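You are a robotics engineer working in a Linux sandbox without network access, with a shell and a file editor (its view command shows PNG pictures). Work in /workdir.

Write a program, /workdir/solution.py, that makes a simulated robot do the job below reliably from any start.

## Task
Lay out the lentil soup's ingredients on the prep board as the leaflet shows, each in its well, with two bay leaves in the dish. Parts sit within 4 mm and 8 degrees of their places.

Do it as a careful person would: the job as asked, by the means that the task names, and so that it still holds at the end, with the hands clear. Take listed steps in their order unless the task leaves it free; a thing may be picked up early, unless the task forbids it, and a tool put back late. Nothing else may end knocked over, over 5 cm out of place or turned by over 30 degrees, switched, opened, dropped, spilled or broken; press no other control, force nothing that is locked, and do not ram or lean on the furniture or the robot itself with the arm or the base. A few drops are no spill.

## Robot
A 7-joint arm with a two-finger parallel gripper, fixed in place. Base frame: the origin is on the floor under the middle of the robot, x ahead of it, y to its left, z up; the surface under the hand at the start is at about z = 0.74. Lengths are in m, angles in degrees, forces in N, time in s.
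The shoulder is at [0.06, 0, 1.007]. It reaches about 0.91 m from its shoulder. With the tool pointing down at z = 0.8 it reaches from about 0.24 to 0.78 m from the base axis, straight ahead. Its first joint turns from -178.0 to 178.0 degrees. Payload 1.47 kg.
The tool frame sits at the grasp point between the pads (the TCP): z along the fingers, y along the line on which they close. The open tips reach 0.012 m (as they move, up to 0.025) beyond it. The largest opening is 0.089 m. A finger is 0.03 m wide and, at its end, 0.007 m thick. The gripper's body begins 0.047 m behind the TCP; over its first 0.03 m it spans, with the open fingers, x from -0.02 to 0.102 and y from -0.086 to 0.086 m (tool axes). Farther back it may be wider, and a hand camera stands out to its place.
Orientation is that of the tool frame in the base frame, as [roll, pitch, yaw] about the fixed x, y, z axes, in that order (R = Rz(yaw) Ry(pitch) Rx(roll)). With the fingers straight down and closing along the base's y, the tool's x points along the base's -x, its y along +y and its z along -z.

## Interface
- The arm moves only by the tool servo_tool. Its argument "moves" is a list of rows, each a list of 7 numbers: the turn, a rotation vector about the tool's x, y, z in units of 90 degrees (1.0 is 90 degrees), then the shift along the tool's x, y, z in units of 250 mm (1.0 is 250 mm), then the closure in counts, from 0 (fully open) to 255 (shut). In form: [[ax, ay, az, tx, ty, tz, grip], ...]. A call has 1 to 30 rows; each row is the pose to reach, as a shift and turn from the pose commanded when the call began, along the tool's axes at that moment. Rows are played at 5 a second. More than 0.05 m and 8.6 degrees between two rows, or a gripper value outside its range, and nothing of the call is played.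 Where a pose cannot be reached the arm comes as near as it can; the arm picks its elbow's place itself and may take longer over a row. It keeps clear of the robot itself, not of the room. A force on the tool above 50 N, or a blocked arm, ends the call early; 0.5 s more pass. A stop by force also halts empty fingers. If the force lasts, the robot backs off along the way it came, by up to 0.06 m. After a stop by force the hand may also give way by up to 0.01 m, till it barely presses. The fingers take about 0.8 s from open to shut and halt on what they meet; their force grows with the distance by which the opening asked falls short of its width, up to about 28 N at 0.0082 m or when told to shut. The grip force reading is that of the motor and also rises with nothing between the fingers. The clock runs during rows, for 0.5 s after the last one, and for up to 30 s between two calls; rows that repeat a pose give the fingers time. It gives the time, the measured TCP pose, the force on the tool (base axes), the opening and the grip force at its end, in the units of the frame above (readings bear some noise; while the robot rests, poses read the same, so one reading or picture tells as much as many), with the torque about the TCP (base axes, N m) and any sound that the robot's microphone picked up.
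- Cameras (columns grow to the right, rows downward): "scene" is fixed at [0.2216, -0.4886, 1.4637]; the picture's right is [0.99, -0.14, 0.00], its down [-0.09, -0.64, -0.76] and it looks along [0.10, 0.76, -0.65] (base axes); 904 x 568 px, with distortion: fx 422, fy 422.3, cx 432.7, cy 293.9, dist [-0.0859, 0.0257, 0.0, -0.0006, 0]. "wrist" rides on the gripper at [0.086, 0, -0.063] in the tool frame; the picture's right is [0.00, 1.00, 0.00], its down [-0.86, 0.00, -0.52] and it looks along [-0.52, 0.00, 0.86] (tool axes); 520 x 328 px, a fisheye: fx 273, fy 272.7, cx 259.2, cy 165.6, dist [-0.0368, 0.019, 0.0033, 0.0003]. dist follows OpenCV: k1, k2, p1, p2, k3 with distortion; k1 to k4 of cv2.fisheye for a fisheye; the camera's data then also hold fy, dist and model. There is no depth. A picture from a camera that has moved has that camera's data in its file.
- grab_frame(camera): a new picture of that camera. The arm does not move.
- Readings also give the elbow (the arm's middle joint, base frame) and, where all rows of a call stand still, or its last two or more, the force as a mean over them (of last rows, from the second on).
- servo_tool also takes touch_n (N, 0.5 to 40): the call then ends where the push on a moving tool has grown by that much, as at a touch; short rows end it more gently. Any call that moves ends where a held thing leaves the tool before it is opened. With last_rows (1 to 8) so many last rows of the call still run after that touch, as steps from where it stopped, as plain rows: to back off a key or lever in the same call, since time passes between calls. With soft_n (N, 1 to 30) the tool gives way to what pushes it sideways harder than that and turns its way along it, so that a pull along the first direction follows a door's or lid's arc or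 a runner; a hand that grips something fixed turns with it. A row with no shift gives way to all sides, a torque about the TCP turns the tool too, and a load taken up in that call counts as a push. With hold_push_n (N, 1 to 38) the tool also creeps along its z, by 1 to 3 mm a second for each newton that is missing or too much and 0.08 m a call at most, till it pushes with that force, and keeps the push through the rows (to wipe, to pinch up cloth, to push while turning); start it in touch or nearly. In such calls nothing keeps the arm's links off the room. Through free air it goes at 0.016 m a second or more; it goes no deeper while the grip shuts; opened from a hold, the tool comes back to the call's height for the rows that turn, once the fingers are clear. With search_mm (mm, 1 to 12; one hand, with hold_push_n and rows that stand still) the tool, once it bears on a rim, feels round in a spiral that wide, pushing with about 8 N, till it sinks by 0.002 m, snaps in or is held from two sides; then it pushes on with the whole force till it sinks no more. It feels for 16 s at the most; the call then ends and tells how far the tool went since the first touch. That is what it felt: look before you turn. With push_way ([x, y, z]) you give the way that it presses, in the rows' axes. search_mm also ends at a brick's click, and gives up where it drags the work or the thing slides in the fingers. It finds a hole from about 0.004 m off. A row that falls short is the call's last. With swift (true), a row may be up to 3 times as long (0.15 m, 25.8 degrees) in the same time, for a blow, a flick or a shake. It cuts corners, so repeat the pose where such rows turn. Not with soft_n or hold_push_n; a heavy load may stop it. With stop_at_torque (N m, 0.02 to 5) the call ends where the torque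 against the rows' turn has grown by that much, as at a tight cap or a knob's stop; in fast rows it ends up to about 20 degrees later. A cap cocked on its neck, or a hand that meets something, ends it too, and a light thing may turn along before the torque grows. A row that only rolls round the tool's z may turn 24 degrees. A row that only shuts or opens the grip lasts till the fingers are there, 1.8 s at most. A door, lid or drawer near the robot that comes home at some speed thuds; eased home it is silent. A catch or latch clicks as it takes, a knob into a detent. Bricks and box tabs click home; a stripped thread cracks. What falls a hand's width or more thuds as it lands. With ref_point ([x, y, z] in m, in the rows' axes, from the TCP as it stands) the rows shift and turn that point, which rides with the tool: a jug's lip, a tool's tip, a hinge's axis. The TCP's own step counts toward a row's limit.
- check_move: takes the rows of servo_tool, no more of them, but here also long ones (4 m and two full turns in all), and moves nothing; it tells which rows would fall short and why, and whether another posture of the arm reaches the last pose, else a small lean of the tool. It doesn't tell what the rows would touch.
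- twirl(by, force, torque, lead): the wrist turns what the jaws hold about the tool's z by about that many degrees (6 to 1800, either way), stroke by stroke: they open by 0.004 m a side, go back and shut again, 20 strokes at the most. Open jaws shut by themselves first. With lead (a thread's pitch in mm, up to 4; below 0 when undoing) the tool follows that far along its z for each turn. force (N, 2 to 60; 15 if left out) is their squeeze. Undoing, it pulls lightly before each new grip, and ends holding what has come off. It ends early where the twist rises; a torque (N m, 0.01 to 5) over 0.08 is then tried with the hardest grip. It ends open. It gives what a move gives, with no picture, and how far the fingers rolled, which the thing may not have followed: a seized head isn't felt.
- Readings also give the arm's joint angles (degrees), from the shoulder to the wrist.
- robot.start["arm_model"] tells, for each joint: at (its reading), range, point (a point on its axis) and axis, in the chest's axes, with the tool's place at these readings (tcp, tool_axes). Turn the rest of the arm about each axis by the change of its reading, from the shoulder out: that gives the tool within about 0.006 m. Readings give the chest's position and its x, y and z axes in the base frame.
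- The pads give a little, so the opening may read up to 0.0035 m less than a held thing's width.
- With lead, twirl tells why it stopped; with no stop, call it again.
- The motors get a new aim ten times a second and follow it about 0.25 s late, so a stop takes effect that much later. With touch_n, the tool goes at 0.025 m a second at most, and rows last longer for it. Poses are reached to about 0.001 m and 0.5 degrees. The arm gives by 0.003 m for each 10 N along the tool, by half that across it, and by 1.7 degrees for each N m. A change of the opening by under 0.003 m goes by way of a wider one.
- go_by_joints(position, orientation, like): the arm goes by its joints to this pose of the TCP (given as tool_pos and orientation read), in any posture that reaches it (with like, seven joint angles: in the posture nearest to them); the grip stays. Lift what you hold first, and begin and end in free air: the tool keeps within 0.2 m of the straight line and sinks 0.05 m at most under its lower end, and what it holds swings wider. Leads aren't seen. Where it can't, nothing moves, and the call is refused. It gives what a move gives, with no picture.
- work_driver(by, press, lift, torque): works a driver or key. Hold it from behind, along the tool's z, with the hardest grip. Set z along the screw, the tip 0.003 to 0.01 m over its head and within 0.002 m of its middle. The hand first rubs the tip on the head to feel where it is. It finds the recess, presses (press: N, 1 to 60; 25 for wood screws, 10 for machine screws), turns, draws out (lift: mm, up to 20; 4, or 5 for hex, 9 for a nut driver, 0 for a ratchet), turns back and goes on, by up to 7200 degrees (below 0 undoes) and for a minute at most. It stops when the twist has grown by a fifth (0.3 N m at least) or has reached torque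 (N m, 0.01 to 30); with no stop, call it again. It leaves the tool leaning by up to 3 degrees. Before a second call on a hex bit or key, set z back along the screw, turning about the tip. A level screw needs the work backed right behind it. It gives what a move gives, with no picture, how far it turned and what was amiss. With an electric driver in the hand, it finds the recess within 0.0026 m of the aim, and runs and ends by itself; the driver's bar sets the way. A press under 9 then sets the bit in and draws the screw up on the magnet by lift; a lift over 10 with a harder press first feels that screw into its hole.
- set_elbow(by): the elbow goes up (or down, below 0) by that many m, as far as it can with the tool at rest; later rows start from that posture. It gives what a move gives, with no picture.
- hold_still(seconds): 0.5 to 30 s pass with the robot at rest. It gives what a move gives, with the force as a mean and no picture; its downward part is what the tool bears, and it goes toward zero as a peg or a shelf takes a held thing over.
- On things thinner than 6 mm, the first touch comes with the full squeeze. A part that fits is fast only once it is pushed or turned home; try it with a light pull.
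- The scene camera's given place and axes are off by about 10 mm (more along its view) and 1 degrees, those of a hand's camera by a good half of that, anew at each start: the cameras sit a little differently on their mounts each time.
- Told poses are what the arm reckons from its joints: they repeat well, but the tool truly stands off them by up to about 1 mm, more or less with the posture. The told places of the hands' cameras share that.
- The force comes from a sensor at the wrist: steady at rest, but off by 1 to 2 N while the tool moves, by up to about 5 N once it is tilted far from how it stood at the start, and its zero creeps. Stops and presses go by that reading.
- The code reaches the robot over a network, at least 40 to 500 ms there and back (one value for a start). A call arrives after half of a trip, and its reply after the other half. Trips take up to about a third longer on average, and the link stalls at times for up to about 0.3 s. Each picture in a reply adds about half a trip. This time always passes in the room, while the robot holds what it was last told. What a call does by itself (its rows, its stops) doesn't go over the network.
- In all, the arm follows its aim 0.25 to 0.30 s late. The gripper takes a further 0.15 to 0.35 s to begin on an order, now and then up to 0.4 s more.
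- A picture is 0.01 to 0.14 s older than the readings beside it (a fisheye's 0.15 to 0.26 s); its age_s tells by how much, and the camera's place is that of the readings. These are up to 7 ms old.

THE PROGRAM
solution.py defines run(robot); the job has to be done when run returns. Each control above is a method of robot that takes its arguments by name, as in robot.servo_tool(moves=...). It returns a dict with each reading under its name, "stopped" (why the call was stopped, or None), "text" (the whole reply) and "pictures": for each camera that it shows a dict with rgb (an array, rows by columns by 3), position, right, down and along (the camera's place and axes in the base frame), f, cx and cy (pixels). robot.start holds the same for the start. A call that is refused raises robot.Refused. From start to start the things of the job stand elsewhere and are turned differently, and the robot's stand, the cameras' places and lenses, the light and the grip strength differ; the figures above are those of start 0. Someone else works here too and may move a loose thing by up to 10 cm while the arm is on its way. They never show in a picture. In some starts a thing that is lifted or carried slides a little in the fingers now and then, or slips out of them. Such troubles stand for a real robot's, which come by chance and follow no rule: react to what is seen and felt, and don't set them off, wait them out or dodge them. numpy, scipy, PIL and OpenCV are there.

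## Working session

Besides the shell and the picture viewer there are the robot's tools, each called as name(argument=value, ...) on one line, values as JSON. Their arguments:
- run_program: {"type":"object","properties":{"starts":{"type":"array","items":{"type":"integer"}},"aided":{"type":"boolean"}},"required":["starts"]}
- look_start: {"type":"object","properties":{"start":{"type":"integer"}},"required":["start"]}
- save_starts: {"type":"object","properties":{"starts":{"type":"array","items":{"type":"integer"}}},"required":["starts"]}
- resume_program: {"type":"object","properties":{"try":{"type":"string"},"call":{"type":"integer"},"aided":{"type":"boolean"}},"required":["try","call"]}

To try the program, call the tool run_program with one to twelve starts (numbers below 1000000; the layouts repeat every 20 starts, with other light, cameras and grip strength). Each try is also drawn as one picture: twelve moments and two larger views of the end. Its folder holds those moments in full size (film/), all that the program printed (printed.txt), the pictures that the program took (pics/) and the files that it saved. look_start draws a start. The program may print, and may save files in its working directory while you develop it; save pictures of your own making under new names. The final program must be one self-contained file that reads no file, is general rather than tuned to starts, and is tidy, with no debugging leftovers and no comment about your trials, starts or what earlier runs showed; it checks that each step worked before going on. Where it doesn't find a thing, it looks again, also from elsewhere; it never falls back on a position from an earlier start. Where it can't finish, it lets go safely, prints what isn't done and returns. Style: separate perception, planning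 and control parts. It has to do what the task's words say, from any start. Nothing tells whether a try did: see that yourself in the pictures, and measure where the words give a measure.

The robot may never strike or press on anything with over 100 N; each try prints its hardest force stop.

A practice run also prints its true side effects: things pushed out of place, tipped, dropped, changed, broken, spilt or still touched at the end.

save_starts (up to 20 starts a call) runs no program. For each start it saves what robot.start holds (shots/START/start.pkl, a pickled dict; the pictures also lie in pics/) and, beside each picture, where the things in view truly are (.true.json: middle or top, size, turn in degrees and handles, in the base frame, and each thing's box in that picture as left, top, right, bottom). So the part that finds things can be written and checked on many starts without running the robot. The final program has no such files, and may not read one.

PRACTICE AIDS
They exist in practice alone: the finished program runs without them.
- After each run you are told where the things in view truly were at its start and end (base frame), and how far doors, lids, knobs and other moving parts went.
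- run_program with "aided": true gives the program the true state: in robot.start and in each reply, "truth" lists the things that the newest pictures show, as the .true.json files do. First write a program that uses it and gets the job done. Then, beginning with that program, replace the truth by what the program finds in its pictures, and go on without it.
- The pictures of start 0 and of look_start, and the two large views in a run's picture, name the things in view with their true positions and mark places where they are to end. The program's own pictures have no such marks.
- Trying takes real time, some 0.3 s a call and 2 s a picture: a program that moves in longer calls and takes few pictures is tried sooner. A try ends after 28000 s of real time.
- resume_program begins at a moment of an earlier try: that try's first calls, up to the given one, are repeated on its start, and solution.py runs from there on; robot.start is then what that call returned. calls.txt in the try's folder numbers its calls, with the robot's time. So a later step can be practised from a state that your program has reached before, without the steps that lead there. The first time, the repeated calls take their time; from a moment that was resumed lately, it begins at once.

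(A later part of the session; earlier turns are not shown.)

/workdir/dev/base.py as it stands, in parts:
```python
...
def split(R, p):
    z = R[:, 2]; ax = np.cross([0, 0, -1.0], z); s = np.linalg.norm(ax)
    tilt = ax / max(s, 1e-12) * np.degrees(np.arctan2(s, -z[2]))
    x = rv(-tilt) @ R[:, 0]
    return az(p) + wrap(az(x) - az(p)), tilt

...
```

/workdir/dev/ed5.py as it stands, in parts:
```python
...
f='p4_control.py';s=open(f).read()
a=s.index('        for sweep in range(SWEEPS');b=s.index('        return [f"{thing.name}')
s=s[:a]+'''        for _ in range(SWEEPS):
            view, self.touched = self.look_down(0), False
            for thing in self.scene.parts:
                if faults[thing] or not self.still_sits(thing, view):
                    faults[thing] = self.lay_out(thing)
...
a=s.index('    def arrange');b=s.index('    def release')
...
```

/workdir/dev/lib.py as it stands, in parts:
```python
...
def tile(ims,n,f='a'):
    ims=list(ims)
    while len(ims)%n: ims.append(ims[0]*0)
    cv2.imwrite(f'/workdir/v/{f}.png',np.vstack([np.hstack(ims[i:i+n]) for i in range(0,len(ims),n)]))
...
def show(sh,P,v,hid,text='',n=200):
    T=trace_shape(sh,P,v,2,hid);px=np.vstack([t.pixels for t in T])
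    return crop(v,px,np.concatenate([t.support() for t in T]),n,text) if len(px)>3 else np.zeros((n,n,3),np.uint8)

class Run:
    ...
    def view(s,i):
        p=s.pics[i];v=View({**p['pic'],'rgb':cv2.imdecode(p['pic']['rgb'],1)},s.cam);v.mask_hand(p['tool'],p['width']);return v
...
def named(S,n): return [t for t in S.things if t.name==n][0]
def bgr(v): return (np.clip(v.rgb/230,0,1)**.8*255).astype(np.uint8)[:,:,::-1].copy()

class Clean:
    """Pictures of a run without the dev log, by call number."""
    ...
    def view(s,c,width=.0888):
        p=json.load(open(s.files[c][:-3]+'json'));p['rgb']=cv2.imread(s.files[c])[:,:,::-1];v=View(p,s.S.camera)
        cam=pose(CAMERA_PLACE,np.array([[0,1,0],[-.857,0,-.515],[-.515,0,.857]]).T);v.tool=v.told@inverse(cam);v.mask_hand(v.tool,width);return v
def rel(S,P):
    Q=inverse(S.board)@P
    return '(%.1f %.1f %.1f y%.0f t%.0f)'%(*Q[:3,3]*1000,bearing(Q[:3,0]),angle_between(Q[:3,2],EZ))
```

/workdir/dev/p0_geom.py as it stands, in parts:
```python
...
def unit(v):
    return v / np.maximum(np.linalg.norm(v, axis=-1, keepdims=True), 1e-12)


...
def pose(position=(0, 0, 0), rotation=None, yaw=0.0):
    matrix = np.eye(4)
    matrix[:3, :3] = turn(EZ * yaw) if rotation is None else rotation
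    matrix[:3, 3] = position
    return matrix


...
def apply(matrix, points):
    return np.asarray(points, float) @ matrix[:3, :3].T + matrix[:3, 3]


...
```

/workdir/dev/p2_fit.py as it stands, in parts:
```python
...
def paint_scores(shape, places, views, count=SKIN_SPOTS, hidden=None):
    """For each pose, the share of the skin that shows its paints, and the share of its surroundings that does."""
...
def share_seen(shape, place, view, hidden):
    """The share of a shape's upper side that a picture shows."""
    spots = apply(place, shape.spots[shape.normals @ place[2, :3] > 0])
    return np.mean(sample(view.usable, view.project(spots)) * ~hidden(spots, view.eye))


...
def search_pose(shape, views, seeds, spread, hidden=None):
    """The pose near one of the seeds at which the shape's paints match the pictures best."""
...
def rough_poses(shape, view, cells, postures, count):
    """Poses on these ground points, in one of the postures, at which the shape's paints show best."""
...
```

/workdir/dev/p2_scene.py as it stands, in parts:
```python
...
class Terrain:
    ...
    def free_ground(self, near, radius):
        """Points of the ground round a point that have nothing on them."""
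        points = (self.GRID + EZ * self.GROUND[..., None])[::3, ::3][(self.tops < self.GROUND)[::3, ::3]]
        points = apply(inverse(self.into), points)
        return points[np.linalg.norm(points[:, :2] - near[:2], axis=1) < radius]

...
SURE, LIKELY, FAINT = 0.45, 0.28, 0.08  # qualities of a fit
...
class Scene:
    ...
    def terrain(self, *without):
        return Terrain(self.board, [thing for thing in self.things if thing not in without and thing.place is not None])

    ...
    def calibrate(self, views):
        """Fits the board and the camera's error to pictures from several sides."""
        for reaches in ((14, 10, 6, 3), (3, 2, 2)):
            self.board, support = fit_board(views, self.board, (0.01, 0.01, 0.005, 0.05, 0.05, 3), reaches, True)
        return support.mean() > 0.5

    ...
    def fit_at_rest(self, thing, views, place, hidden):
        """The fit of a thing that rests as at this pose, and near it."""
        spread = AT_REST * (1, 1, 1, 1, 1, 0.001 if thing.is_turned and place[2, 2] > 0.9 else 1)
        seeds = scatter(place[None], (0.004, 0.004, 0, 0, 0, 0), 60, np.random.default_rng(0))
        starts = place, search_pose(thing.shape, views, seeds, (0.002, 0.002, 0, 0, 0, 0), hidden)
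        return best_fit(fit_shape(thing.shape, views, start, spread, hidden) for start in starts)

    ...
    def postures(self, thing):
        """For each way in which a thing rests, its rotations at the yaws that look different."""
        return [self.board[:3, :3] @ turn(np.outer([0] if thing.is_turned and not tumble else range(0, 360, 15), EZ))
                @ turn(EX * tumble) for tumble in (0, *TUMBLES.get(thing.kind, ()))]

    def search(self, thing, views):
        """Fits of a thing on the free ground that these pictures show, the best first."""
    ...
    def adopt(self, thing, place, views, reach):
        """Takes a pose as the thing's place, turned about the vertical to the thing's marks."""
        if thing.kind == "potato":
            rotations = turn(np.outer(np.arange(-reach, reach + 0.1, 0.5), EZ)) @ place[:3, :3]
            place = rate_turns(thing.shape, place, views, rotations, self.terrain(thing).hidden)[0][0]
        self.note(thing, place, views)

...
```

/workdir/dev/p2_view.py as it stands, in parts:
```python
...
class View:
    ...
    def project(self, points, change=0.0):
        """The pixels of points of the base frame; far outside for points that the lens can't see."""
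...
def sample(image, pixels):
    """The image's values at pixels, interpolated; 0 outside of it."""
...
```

View /workdir/v/a.png

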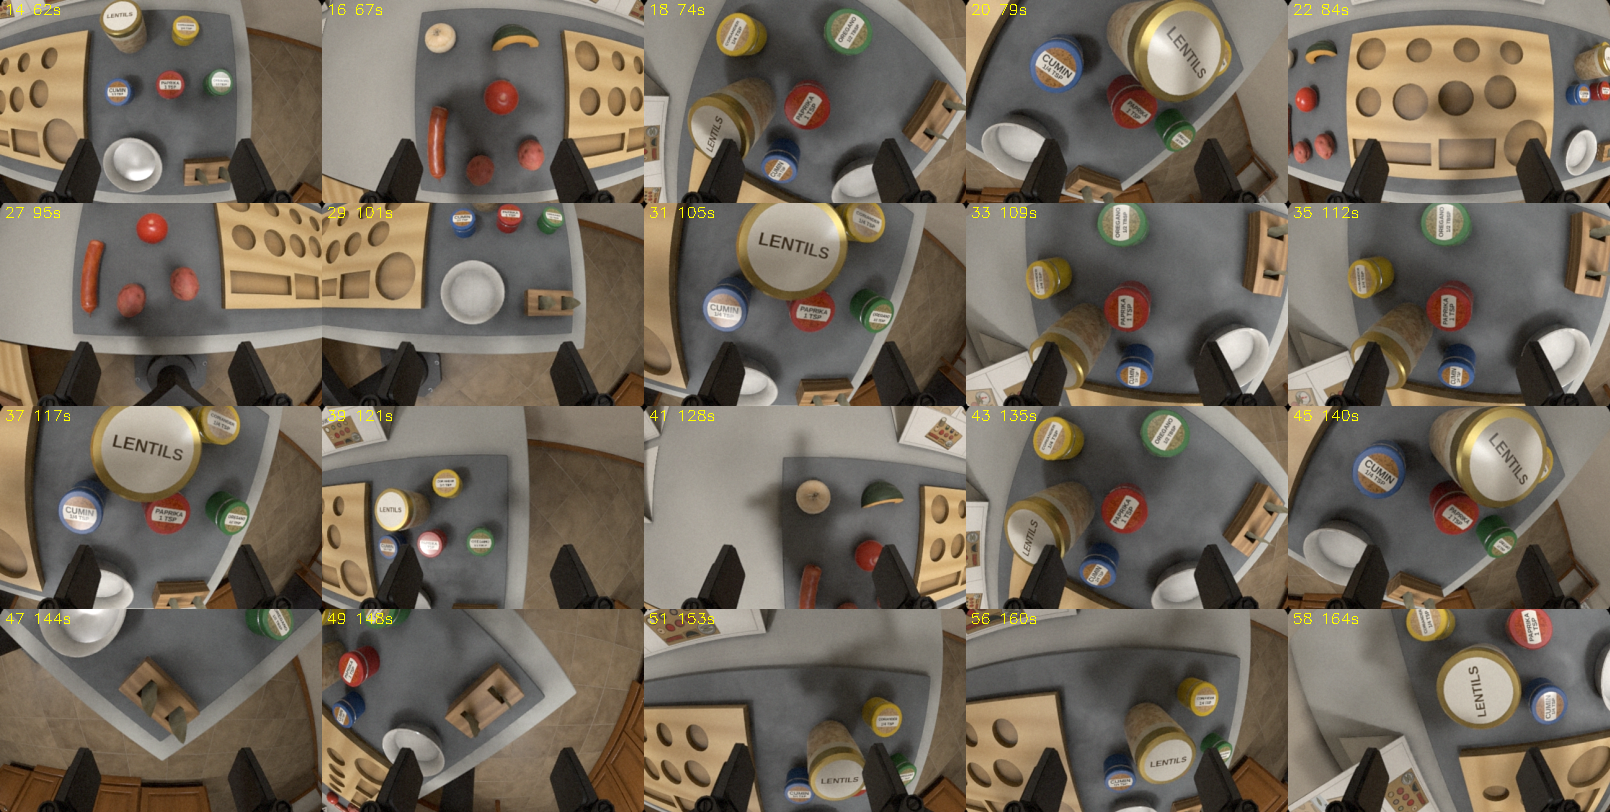

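View /workdir/v/b.png

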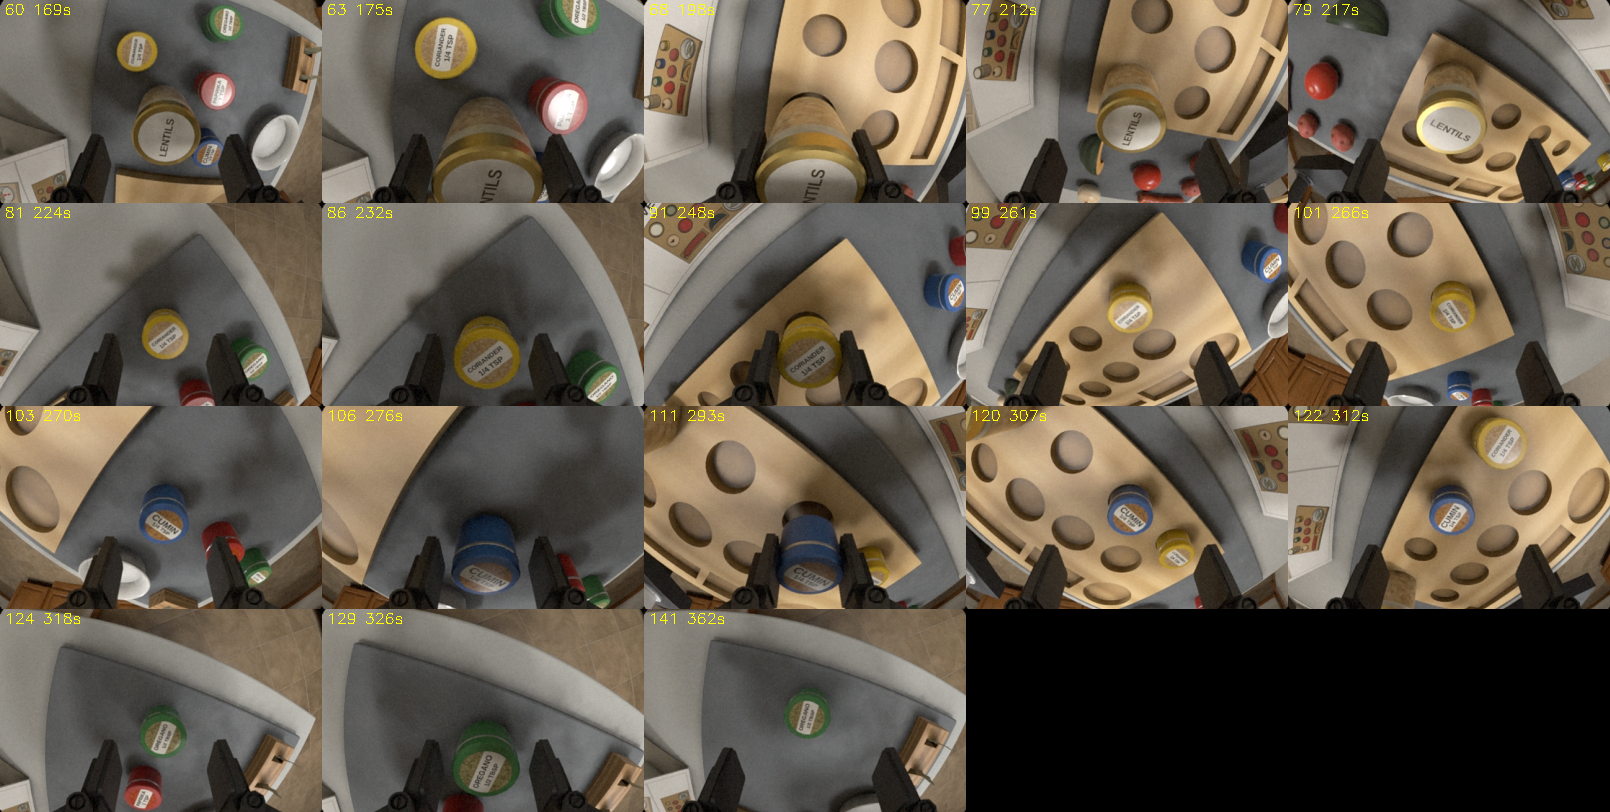

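```bash
cd /workdir/dev && cat p2_view.py && cat > t57.py <<'EOF'
from lib import *
c=Clean('041_start239');S=c.S
print('grey',S.camera.grey)
t=named(S,'paprika');P=pose([.772,.013,.771],yaw=-45)
T=S.terrain(t)
for call in (14,18,20,31,33,39,43,45,60,124):
    v=c.view(call);f=S.fit_at_rest(t,[v],P,T.hidden)
    print(call,'%.2f'%f.quality,rel(S,f.place),np.round(paint_scores(t.shape,f.place[None],[v]),2).ravel())
print([(round(f.quality,2),rel(S,f.place)) for f in S.search(t,[c.view(14),c.view(16)])[:3]])
EOF
python3 t57.py
```

```text
# =============================================================================
# Perception: pictures, and fitting shapes to them.
# =============================================================================

def nudge(step):
    """The pose of a small shift (the first three figures) and turn (the last three)."""
    return pose(step[:3], turn(step[3:6]))


CAMERA_SPREAD = np.array([0.007, 0.007, 0.012, 0.8, 0.8, 0.8])  # how far a camera may sit off its told place


class Camera:
    """What is learnt about a camera: the error of its told place, and how it shows the slate's grey."""

    def __init__(self):
        self.error, self.grey = np.zeros(6), np.full(3, 75.0)


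class View:
    """One picture, with the camera that took it."""

    def __init__(self, picture, camera):
        axes = np.array([picture[key] for key in ("right", "down", "along")]).T
        self.told = pose(picture["position"], Rotation.from_matrix(axes).as_matrix())
        self.camera, self.maps = camera, {}
        self.focal = np.array([picture["f"], picture.get("fy", picture["f"])])
        self.middle = np.array([picture["cx"], picture["cy"]])
        self.dist = np.array(picture.get("dist", np.zeros(5)), float)
        self.fisheye = picture.get("model") == "fisheye"
        self.rgb = np.asarray(picture["rgb"], np.float32)
        self.usable = np.zeros(self.rgb.shape[:2], np.float32)
        self.usable[2:-2, 2:-2] = 1

    @property
    def eye(self):
        return apply(self.told, self.camera.error[:3])

    def colours(self):
        """Hue, saturation and lightness of each pixel."""
        logs = np.log((cv2.GaussianBlur(self.rgb, (0, 0), 0.7) + 4) / (self.camera.grey + 4).astype(np.float32))
        a, b = logs[..., 0] - logs[..., 1], logs[..., 1] - logs[..., 2]
        return np.degrees(np.arctan2(b, a)), np.hypot(a, b), logs.mean(-1)

    def likeness(self, *paints):
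        """How much each pixel looks like one of these paints, from 0 to 1."""
        if paints not in self.maps and len(paints) > 1:
            self.maps[paints] = np.max([self.likeness(paint) for paint in paints], axis=0)
        elif paints not in self.maps:
            hue, saturation, lightness = (np.maximum(np.maximum(low - value, value - high), 0)
                                          for value, (low, high) in zip(self.colours, PAINTS[paints[0]]))
            off = (np.radians(hue) * self.colours[1]) ** 2 + saturation ** 2 + (lightness / 5) ** 2
            self.maps[paints] = 1 / (1 + (off / 0.035 ** 2) ** 2)
        return self.maps[paints]

    def project(self, points, change=0.0):
        """The pixels of points of the base frame; far outside for points that the lens can't see."""
        q = apply(inverse(self.told @ nudge(self.camera.error + change)), points)
        radius = np.maximum(np.hypot(q[..., 0], q[..., 1]), 1e-9)
        angle, k = np.arctan2(radius, q[..., 2]), self.dist
        if self.fisheye:
            bent = angle * np.polyval([k[3], k[2], k[1], k[0], 1], angle ** 2)
        else:
            bent = np.tan(angle) * np.polyval([k[4], k[1], k[0], 1], np.tan(angle) ** 2)
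        bent = np.where(angle < (1.3 if self.fisheye else 1.0), bent, 20)
        return q[..., :2] * (bent / radius)[..., None] * self.focal + self.middle

    def mask_hand(self, tool, opening):
        """Marks the pixels that show the fingers as not usable."""
        for low, high in hand_boxes(opening)[:10]:
            corners = np.array(list(itertools.product(*zip(low, high))))
            hull = cv2.convexHull(self.project(apply(tool, corners)).astype(np.int32))
            cv2.fillConvexPoly(self.usable, hull, 0)


def sample(image, pixels):
    """The image's values at pixels, interpolated; 0 outside of it."""
    flat = pixels.reshape(-1, 2).astype(np.float32)
    padded = np.zeros((len(flat) // 1024 + 1, 1024, 2), np.float32)
    padded.reshape(-1, 2)[:len(flat)] = flat
    values = cv2.remap(image, padded, None, cv2.INTER_LINEAR)
    return values.reshape(-1, *image.shape[2:])[:len(flat)].reshape(pixels.shape[:-1] + image.shape[2:])


def level_grid(middle, half, pitch):
    """A level grid of points round a middle point, rows by columns by 3."""
    x, y = np.meshgrid(*[np.arange(-round(h / pitch), round(h / pitch) + 1) * pitch for h in half])
    return np.stack([x, y, np.zeros_like(x)], -1) + middle


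def board_candidates(view, middle, half, pitch, count):
    """Rough poses of the board at a given height, the best first, by matching its drawing."""
    grid = level_grid(middle, (half, half), pitch)
    pixels = view.project(grid)
    colour = np.log(sample(view.rgb, pixels) + 10)
    seen = sample(view.usable, pixels) > 0.99
    features = np.dstack([colour[..., 0], 2 * (colour[..., 0] - colour[..., 2])])
    features[~seen] = np.median(features[seen], axis=0)
    patch = level_grid(np.zeros(3), (0.26, 0.26), pitch)
    found = []
    for yaw in range(0, 360, 4):
        local = patch @ turn(EZ * yaw)
        inside, height = box_distance(local, BOARD_HALF), ground_height(local)
        score = 0
        for channel, drawing, where in ((0, inside < 0, inside < 0.035), (1, inside < 0, inside < 0.035),
                                        (0, height == 0, inside < -0.008)):
            weights = where.astype(np.float32)
            match = cv2.matchTemplate(features[..., channel], drawing.astype(np.float32), cv2.TM_CCOEFF_NORMED,
                                      mask=weights)
            score = score + np.clip(np.nan_to_num(match, posinf=0, neginf=0), -1, 1) / 3
        row, column = np.unravel_index(score.argmax(), score.shape)
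        found.append((score.max(), pose(grid[row + len(patch) // 2, column + len(patch) // 2], yaw=yaw)))
    kept = []
    for score, board in sorted(found, key=lambda item: -item[0]):
        if all(gap(board, other)[0] > 0.15 for _, other in kept):
            kept.append((score, board))
    return kept[:count]
grey [83.9956 83.7344 82.6489]
14 0.64 (320.5 25.2 -2.7 y0 t0) [0.72 0.  ]
18 0.37 (319.9 24.9 -2.0 y0 t0) [0.55 0.  ]
20 0.41 (320.4 25.8 -1.2 y0 t0) [0.59 0.  ]
31 0.30 (320.1 25.4 -1.7 y0 t0) [0.48 0.  ]
33 0.52 (319.8 25.0 -1.8 y0 t0) [0.64 0.  ]
39 0.50 (319.9 25.5 -2.4 y0 t0) [0.57 0.  ]
43 0.39 (319.9 25.2 -2.0 y0 t0) [0.54 0.  ]
45 0.39 (319.9 25.7 -1.8 y0 t0) [0.53 0.  ]
60 0.42 (319.7 25.1 -2.7 y0 t0) [0.58 0.  ]
124 0.51 (320.0 25.4 -1.9 y0 t0) [0.65 0.  ]
[(np.float64(0.63), '(320.4 25.1 -1.5 y-0 t0)'), (np.float64(0.1), '(-304.5 -3.7 -1.0 y0 t0)'), (np.float64(0.08), '(-235.1 -103.6 -0.9 y-0 t0)')]
```

```bash
cd /workdir/dev && cat > t58.py <<'EOF'
from lib import *
ims=[]
for d in sorted(sum([glob.glob(f'/workdir/runs/{n}_*') for n in sys.argv[1:]],[])):
    fs=sorted(glob.glob(d+'/film/*.png'));a,b=cv2.imread(fs[0]),cv2.imread(fs[-1])
    h,w=a.shape[:2];sl=np.s_[int(.10*h):int(.48*h),int(.14*w):int(.42*w)]
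    im=np.hstack([cv2.resize(x[sl],(160,136),interpolation=cv2.INTER_AREA) for x in (a,b)]);im=(np.clip(im/220,0,1)**.7*255).astype(np.uint8)
    cv2.putText(im,d.split('start')[-1],(2,12),0,.5,(0,255,255));ims.append(im)
tile(ims,5,'c')
EOF
python3 t58.py 025 029 038 041
```

```text
(no output)
```

View /workdir/v/c.png

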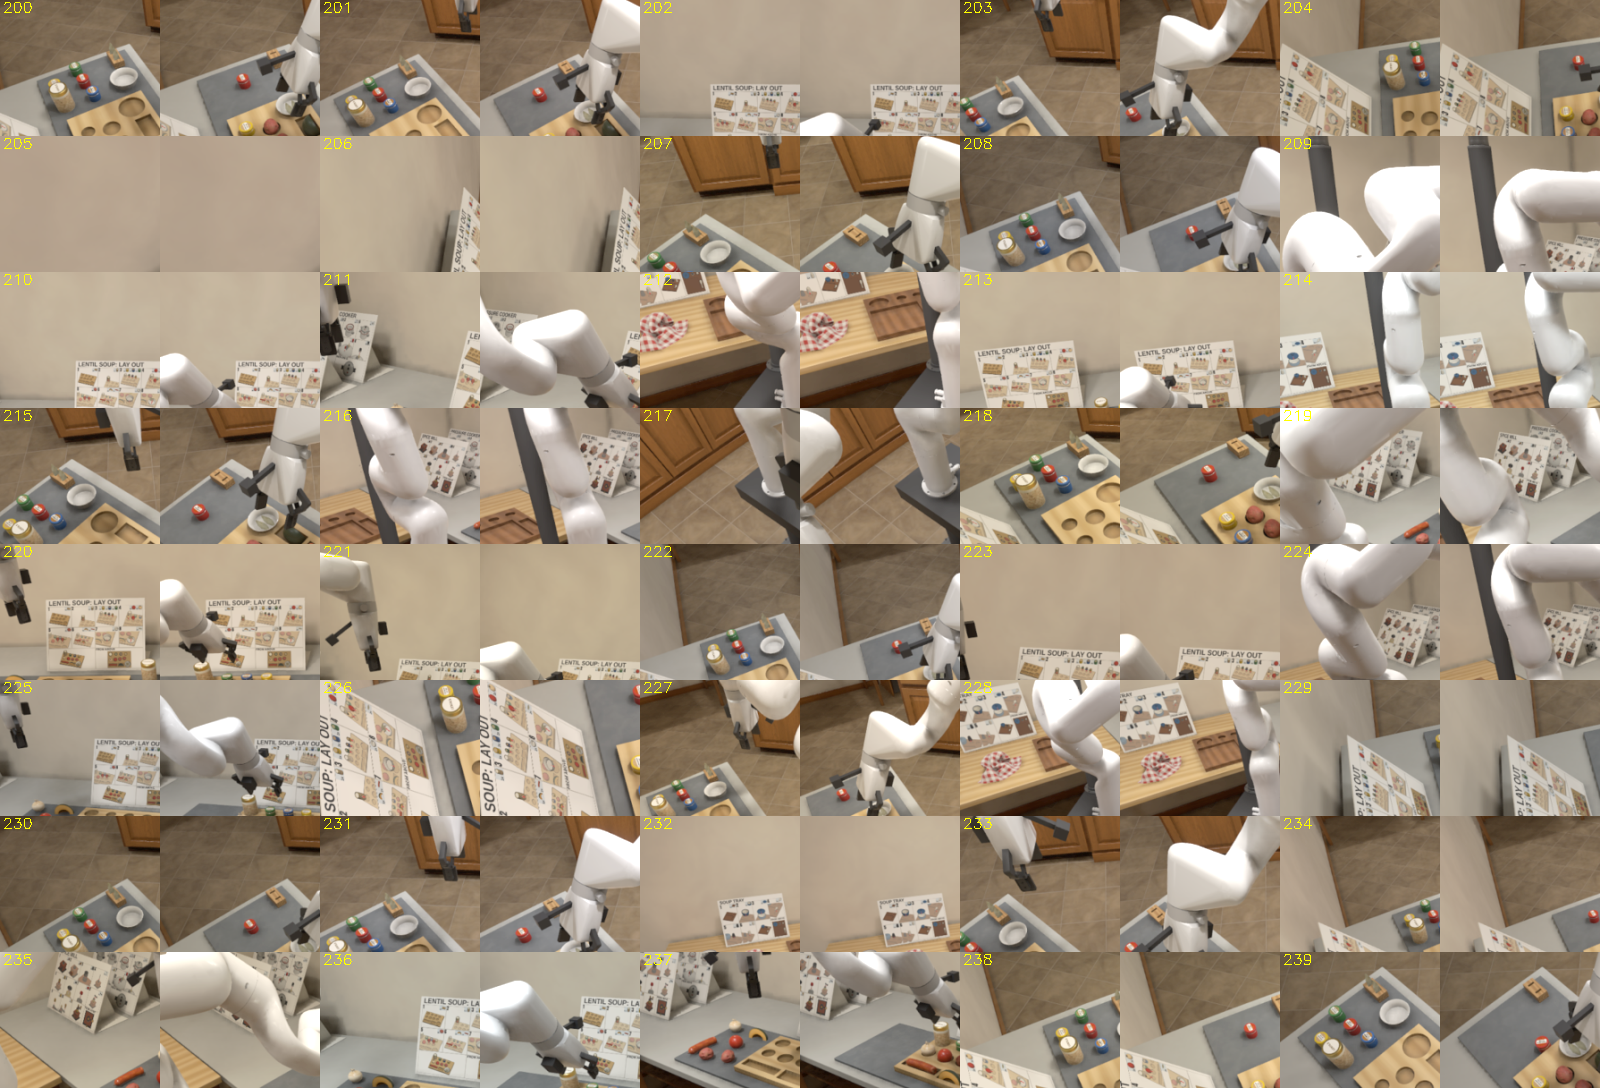

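```bash
cd /workdir/dev && cat > t59.py <<'EOF'
from lib import *
from multiprocessing import Pool
def job(d):
    n=d.split('/')[-1];c=Clean(n);S=c.S;t=named(S,'paprika');P=S.board@pose([.32,.025,-.001]);T=S.terrain(t)
    calls=[k for k in c.files if 'wrist' in c.files[k]];res=None
    for k in calls[::-1][:22]:
        v=c.view(k)
        if share_seen(t.shape,P,v,T.hidden)>.8 and np.linalg.norm(v.eye-P[:3,3])<.42:
            f=S.fit_at_rest(t,[v],P,T.hidden)
            if res is None or f.quality>res[1]: res=(k,f.quality,rel(S,f.place))
            if f.quality>.35: break
    return n,len(calls),max(calls),res
with Pool(2) as p:
    for r in p.imap(job,sorted(sum([glob.glob(f'/workdir/runs/{n}_*') for n in sys.argv[1:]],[]))): print(r[0],'pics',r[1],'last',r[2],'seen at call %d q %.2f %s'%r[3] if r[3] else None,flush=True)
EOF
OMP_NUM_THREADS=1 OPENBLAS_NUM_THREADS=1 timeout 560 python3 t59.py 041 038 029 025
```

```text
025_start200 pics 84 last 331 seen at call 307 q 0.52 (322.3 29.7 -1.1 y-0 t0)
025_start201 pics 80 last 313 seen at call 313 q 0.40 (319.1 25.1 -1.0 y0 t0)
025_start202 pics 83 last 324 seen at call 324 q 0.37 (320.7 25.0 -1.0 y0 t0)
025_start203 pics 165 last 563 seen at call 563 q 0.41 (320.4 24.8 -1.0 y-0 t0)
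025_start204 pics 84 last 322 seen at call 322 q 0.36 (319.3 25.1 -1.0 y0 t0)
025_start205 pics 95 last 353 seen at call 353 q 0.38 (319.7 25.3 -1.0 y0 t0)
025_start206 pics 87 last 334 seen at call 334 q 0.40 (320.0 25.0 -1.0 y-0 t0)
025_start207 pics 80 last 313 seen at call 313 q 0.36 (319.6 24.8 -1.1 y-0 t0)
025_start208 pics 78 last 306 seen at call 306 q 0.48 (319.8 25.1 -1.0 y0 t0)
025_start209 pics 86 last 331 seen at call 331 q 0.44 (318.8 25.4 -1.0 y-0 t0)
029_start210 pics 82 last 324 seen at call 324 q 0.41 (320.3 24.6 -1.0 y0 t0)
029_start211 pics 78 last 302 seen at call 302 q 0.50 (320.0 24.9 -1.1 y-0 t0)
029_start212 pics 100 last 377 seen at call 377 q 0.46 (319.2 24.9 -1.0 y-0 t0)
029_start213 pics 82 last 322 seen at call 320 q 0.41 (320.0 24.8 -1.0 y-0 t0)
029_start214 pics 80 last 322 seen at call 322 q 0.43 (319.9 24.8 -1.0 y-0 t0)
029_start215 pics 78 last 307 seen at call 307 q 0.39 (319.5 25.1 -1.0 y-0 t0)
029_start216 pics 90 last 358 seen at call 358 q 0.43 (320.2 24.7 -1.0 y-0 t0)
029_start217 pics 78 last 308 seen at call 308 q 0.41 (319.8 25.1 -1.0 y-0 t0)
029_start218 pics 83 last 320 seen at call 294 q 0.55 (320.3 24.5 -1.1 y0 t0)
029_start219 pics 78 last 305 seen at call 305 q 0.46 (319.6 24.6 -1.0 y-0 t0)
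038_start220 pics 90 last 358 seen at call 358 q 0.39 (319.3 24.9 -1.0 y-0 t0)
038_start221 pics 78 last 317 seen at call 317 q 0.38 (320.2 24.5 -1.0 y0 t0)
038_start222 pics 96 last 381 seen at call 357 q 0.59 (322.1 28.4 -1.2 y-0 t0)
038_start223 pics 78 last 312 seen at call 312 q 0.37 (320.2 25.1 -1.0 y0 t0)
038_start224 pics 78 last 315 seen at call 315 q 0.36 (320.1 24.8 -1.0 y0 t0)
038_start225 pics 91 last 348 seen at call 348 q 0.39 (319.3 25.0 -1.0 y-0 t0)
038_start226 pics 78 last 311 seen at call 311 q 0.40 (319.8 25.4 -1.0 y0 t0)
038_start227 pics 78 last 307 seen at call 307 q 0.42 (319.5 24.7 -1.0 y-0 t0)
038_start228 pics 78 last 314 seen at call 314 q 0.40 (319.7 24.6 -1.0 y-0 t0)
038_start229 pics 84 last 342 seen at call 340 q 0.36 (319.5 25.1 -1.0 y-0 t0)
041_start230 pics 80 last 314 seen at call 289 q 0.46 (319.8 23.9 -1.0 y-0 t0)
041_start231 pics 78 last 317 seen at call 317 q 0.42 (320.2 24.9 -1.0 y-0 t0)
041_start232 pics 78 last 310 seen at call 310 q 0.40 (319.2 25.6 -1.0 y-0 t0)
041_start233 pics 84 last 345 seen at call 345 q 0.46 (320.6 24.8 -1.0 y-0 t0)
041_start234 pics 78 last 314 seen at call 314 q 0.38 (320.3 24.8 -1.0 y-0 t0)
041_start235 pics 88 last 351 seen at call 351 q 0.35 (321.2 25.0 -1.0 y-0 t0)
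041_start236 pics 78 last 316 seen at call 316 q 0.43 (319.9 25.3 -1.0 y-0 t0)
041_start237 pics 78 last 310 seen at call 310 q 0.36 (318.8 24.8 -1.0 y-0 t0)
041_start238 pics 78 last 308 seen at call 308 q 0.37 (319.4 25.0 -1.0 y-0 t0)
041_start239 pics 102 last 377 seen at call 300 q 0.01 (318.5 5.5 -1.3 y0 t0)
```

```bash
cd /workdir/dev && cat > t60.py <<'EOF'
from lib import *
c=Clean('041_start239');S=c.S
t=named(S,'paprika');P=pose([.772,.013,.771],yaw=-45);T=S.terrain(t);ims=[]
print([k for k in c.files][:9])
for call in (10,14,18,20,31,33,43):
    v=c.view(call);f=S.fit_at_rest(t,[v],P,T.hidden);sh=t.shape
    sp=apply(f.place,sh.spots);w=(np.sum((sh.normals@f.place[:3,:3].T)*unit(v.eye-sp),-1)>.2)&(sh.spot_paints=='red')
    px=v.project(sp[w]);H,Sa,L=[sample(np.float32(x),px) for x in v.colours]
    print(call,'%.2f'%f.quality,'hue',np.percentile(H,[5,25,50,75,95]).round(0),'sat',np.percentile(Sa,[5,25,50,75,95]).round(2),'light',np.percentile(L,[5,50,95]).round(2))
    ims.append(show(sh,f.place,v,T.hidden,str(call)))
tile(ims,7,'a')
EOF
python3 t60.py
```

```text
[1, 4, 6, 8, 10, 12, 14, 16, 18]
10 0.58 hue [3. 4. 6. 6. 8.] sat [0.73 0.84 0.9  0.95 1.06] light [-0.49 -0.25 -0.11]
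14 0.64 hue [2. 4. 6. 7. 8.] sat [0.75 0.82 0.88 0.96 1.03] light [-0.59 -0.31 -0.19]
18 0.37 hue [ 1.  6.  9. 11. 13.] sat [0.7  0.88 1.21 1.34 1.47] light [-1.09 -0.88 -0.28]
20 0.41 hue [-1.  5.  8. 12. 38.] sat [0.31 0.67 0.93 1.1  1.26] light [-1.53 -1.2  -0.55]
31 0.30 hue [ 3.  8. 57. 67. 72.] sat [0.14 0.16 0.73 0.88 1.16] light [-0.93 -0.52  0.22]
33 0.52 hue [ 0.  4.  7.  9. 13.] sat [0.44 0.7  0.83 1.15 1.34] light [-1.07 -0.88 -0.66]
43 0.39 hue [ 3.  8. 10. 11. 13.] sat [0.81 1.1  1.26 1.32 1.39] light [-1.04 -0.81 -0.45]
```

View /workdir/v/a.png

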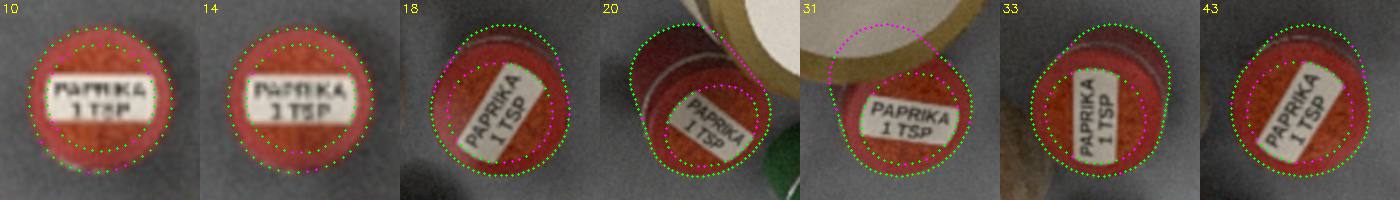

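```bash
cd /workdir/dev && cat > t61.py <<'EOF'
from lib import *
c=Clean('041_start239');S=c.S
vs=[c.view(k) for k in (4,6,8,10,12)];S.calibrate(vs)
t=named(S,'paprika');T=S.terrain(t)
print([(round(float(f.quality),2),rel(S,f.place)) for f in S.search(t,vs[3:])[:4]])
v=vs[3];cells=T.free_ground(v.eye,.24)
for seeds in rough_poses(t.shape,v,cells,S.postures(t)[0],6):
    P=search_pose(t.shape,[v],seeds,(0.004,0.004,0,0,0,0));f=S.fit_at_rest(t,[v],P,T.hidden)
    print('   ',rel(S,seeds[0]),np.round(paint_scores(t.shape,seeds[:1],[v],100),2).ravel(),'%.2f'%f.quality,rel(S,f.place),'%.2f'%share_seen(t.shape,f.place,v,T.hidden))
tile([bgr(x) for x in vs[3:]],2,'a')
EOF
python3 t61.py
cat > t62.py <<'EOF'
from lib import *
# colours of the red things, and of the first survey's qualities, over the clean runs
from multiprocessing import Pool
def job(d):
    n=d.split('/')[-1];c=Clean(n);S=c.S;w=[k for k in c.files if 'wrist' in c.files[k]]
    vs=[c.view(k) for k in w[:5]];S.calibrate(vs);out={}
    for t in S.things:
        if t.in_rack: continue
        f=S.search(t,vs[3:]);out[t.name]=(f[0].quality,rel(S,f[0].place),f[1].quality if len(f)>1 else 0) if f else (0,'',0)
        if f and f[0].quality>SURE: S.adopt(t,f[0].place,vs[3:],180)
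    return n,out
with Pool(2) as p:
    for n,o in p.imap(job,sorted(sum([glob.glob(f'/workdir/runs/{n}*') for n in sys.argv[1:]],[]))): print(n,' '.join('%s %.2f'%(k[:4],v[0]) for k,v in o.items()),flush=True)
EOF
OMP_NUM_THREADS=1 OPENBLAS_NUM_THREADS=1 timeout 300 python3 t62.py 041_
```

```text
[(0.1, '(-305.3 0.4 -1.0 y-0 t0)'), (0.08, '(-231.0 -96.9 -1.0 y-0 t0)'), (0.08, '(-234.8 -105.8 -1.0 y0 t0)'), (0.05, '(292.9 6.1 -1.0 y-0 t0)')]
    (334.0 12.0 -1.0 y0 t0) [0.42 0.09] 0.04 (334.0 -5.4 -1.0 y-0 t0) 1.00
    (334.0 54.0 -1.0 y0 t0) [0.4  0.06] 0.04 (346.2 46.6 -1.0 y0 t0) 1.00
    (298.0 18.0 -1.0 y0 t0) [0.35 0.08] 0.05 (292.9 6.1 -1.0 y-0 t0) 1.00
    (304.0 48.0 -1.0 y0 t0) [0.3  0.08] 0.04 (305.4 54.8 -1.0 y-0 t0) 1.00
041_start230 papr 0.66 rack 0.59 jar 0.66 cori 0.68 cumi 0.69 oreg 0.52 toma 0.77 onio 0.88 firs 0.81 seco 0.67 squa 0.74 saus 0.54 dish 0.89
041_start231 papr 0.65 rack 0.53 jar 0.60 cori 0.69 cumi 0.66 oreg 0.59 toma 0.75 onio 0.87 firs 0.84 seco 0.69 squa 0.69 saus 0.63 dish 0.88
041_start232 papr 0.61 rack 0.52 jar 0.63 cori 0.66 cumi 0.69 oreg 0.60 toma 0.76 onio 0.88 firs 0.80 seco 0.71 squa 0.73 saus 0.59 dish 0.87
041_start233 papr 0.65 rack 0.61 jar 0.72 cori 0.69 cumi 0.68 oreg 0.56 toma 0.78 onio 0.88 firs 0.84 seco 0.69 squa 0.74 saus 0.66 dish 0.85
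041_start234 papr 0.65 rack 0.55 jar 0.60 cori 0.70 cumi 0.66 oreg 0.52 toma 0.78 onio 0.89 firs 0.77 seco 0.73 squa 0.74 saus 0.67 dish 0.82
041_start235 papr 0.60 rack 0.63 jar 0.69 cori 0.70 cumi 0.66 oreg 0.50 toma 0.76 onio 0.86 firs 0.74 seco 0.70 squa 0.70 saus 0.54 dish 0.84
041_start236 papr 0.65 rack 0.65 jar 0.58 cori 0.70 cumi 0.66 oreg 0.51 toma 0.73 onio 0.87 firs 0.80 seco 0.66 squa 0.71 saus 0.57 dish 0.86
041_start237 papr 0.62 rack 0.68 jar 0.68 cori 0.69 cumi 0.64 oreg 0.57 toma 0.77 onio 0.86 firs 0.83 seco 0.61 squa 0.74 saus 0.56 dish 0.85
041_start238 papr 0.54 rack 0.62 jar 0.68 cori 0.68 cumi 0.71 oreg 0.57 toma 0.78 onio 0.87 firs 0.85 seco 0.69 squa 0.74 saus 0.64 dish 0.82
041_start239 papr 0.10 rack 0.50 jar 0.71 cori 0.67 cumi 0.68 oreg 0.54 toma 0.77 onio 0.88 firs 0.79 seco 0.67 squa 0.68 saus 0.60 dish 0.88
```

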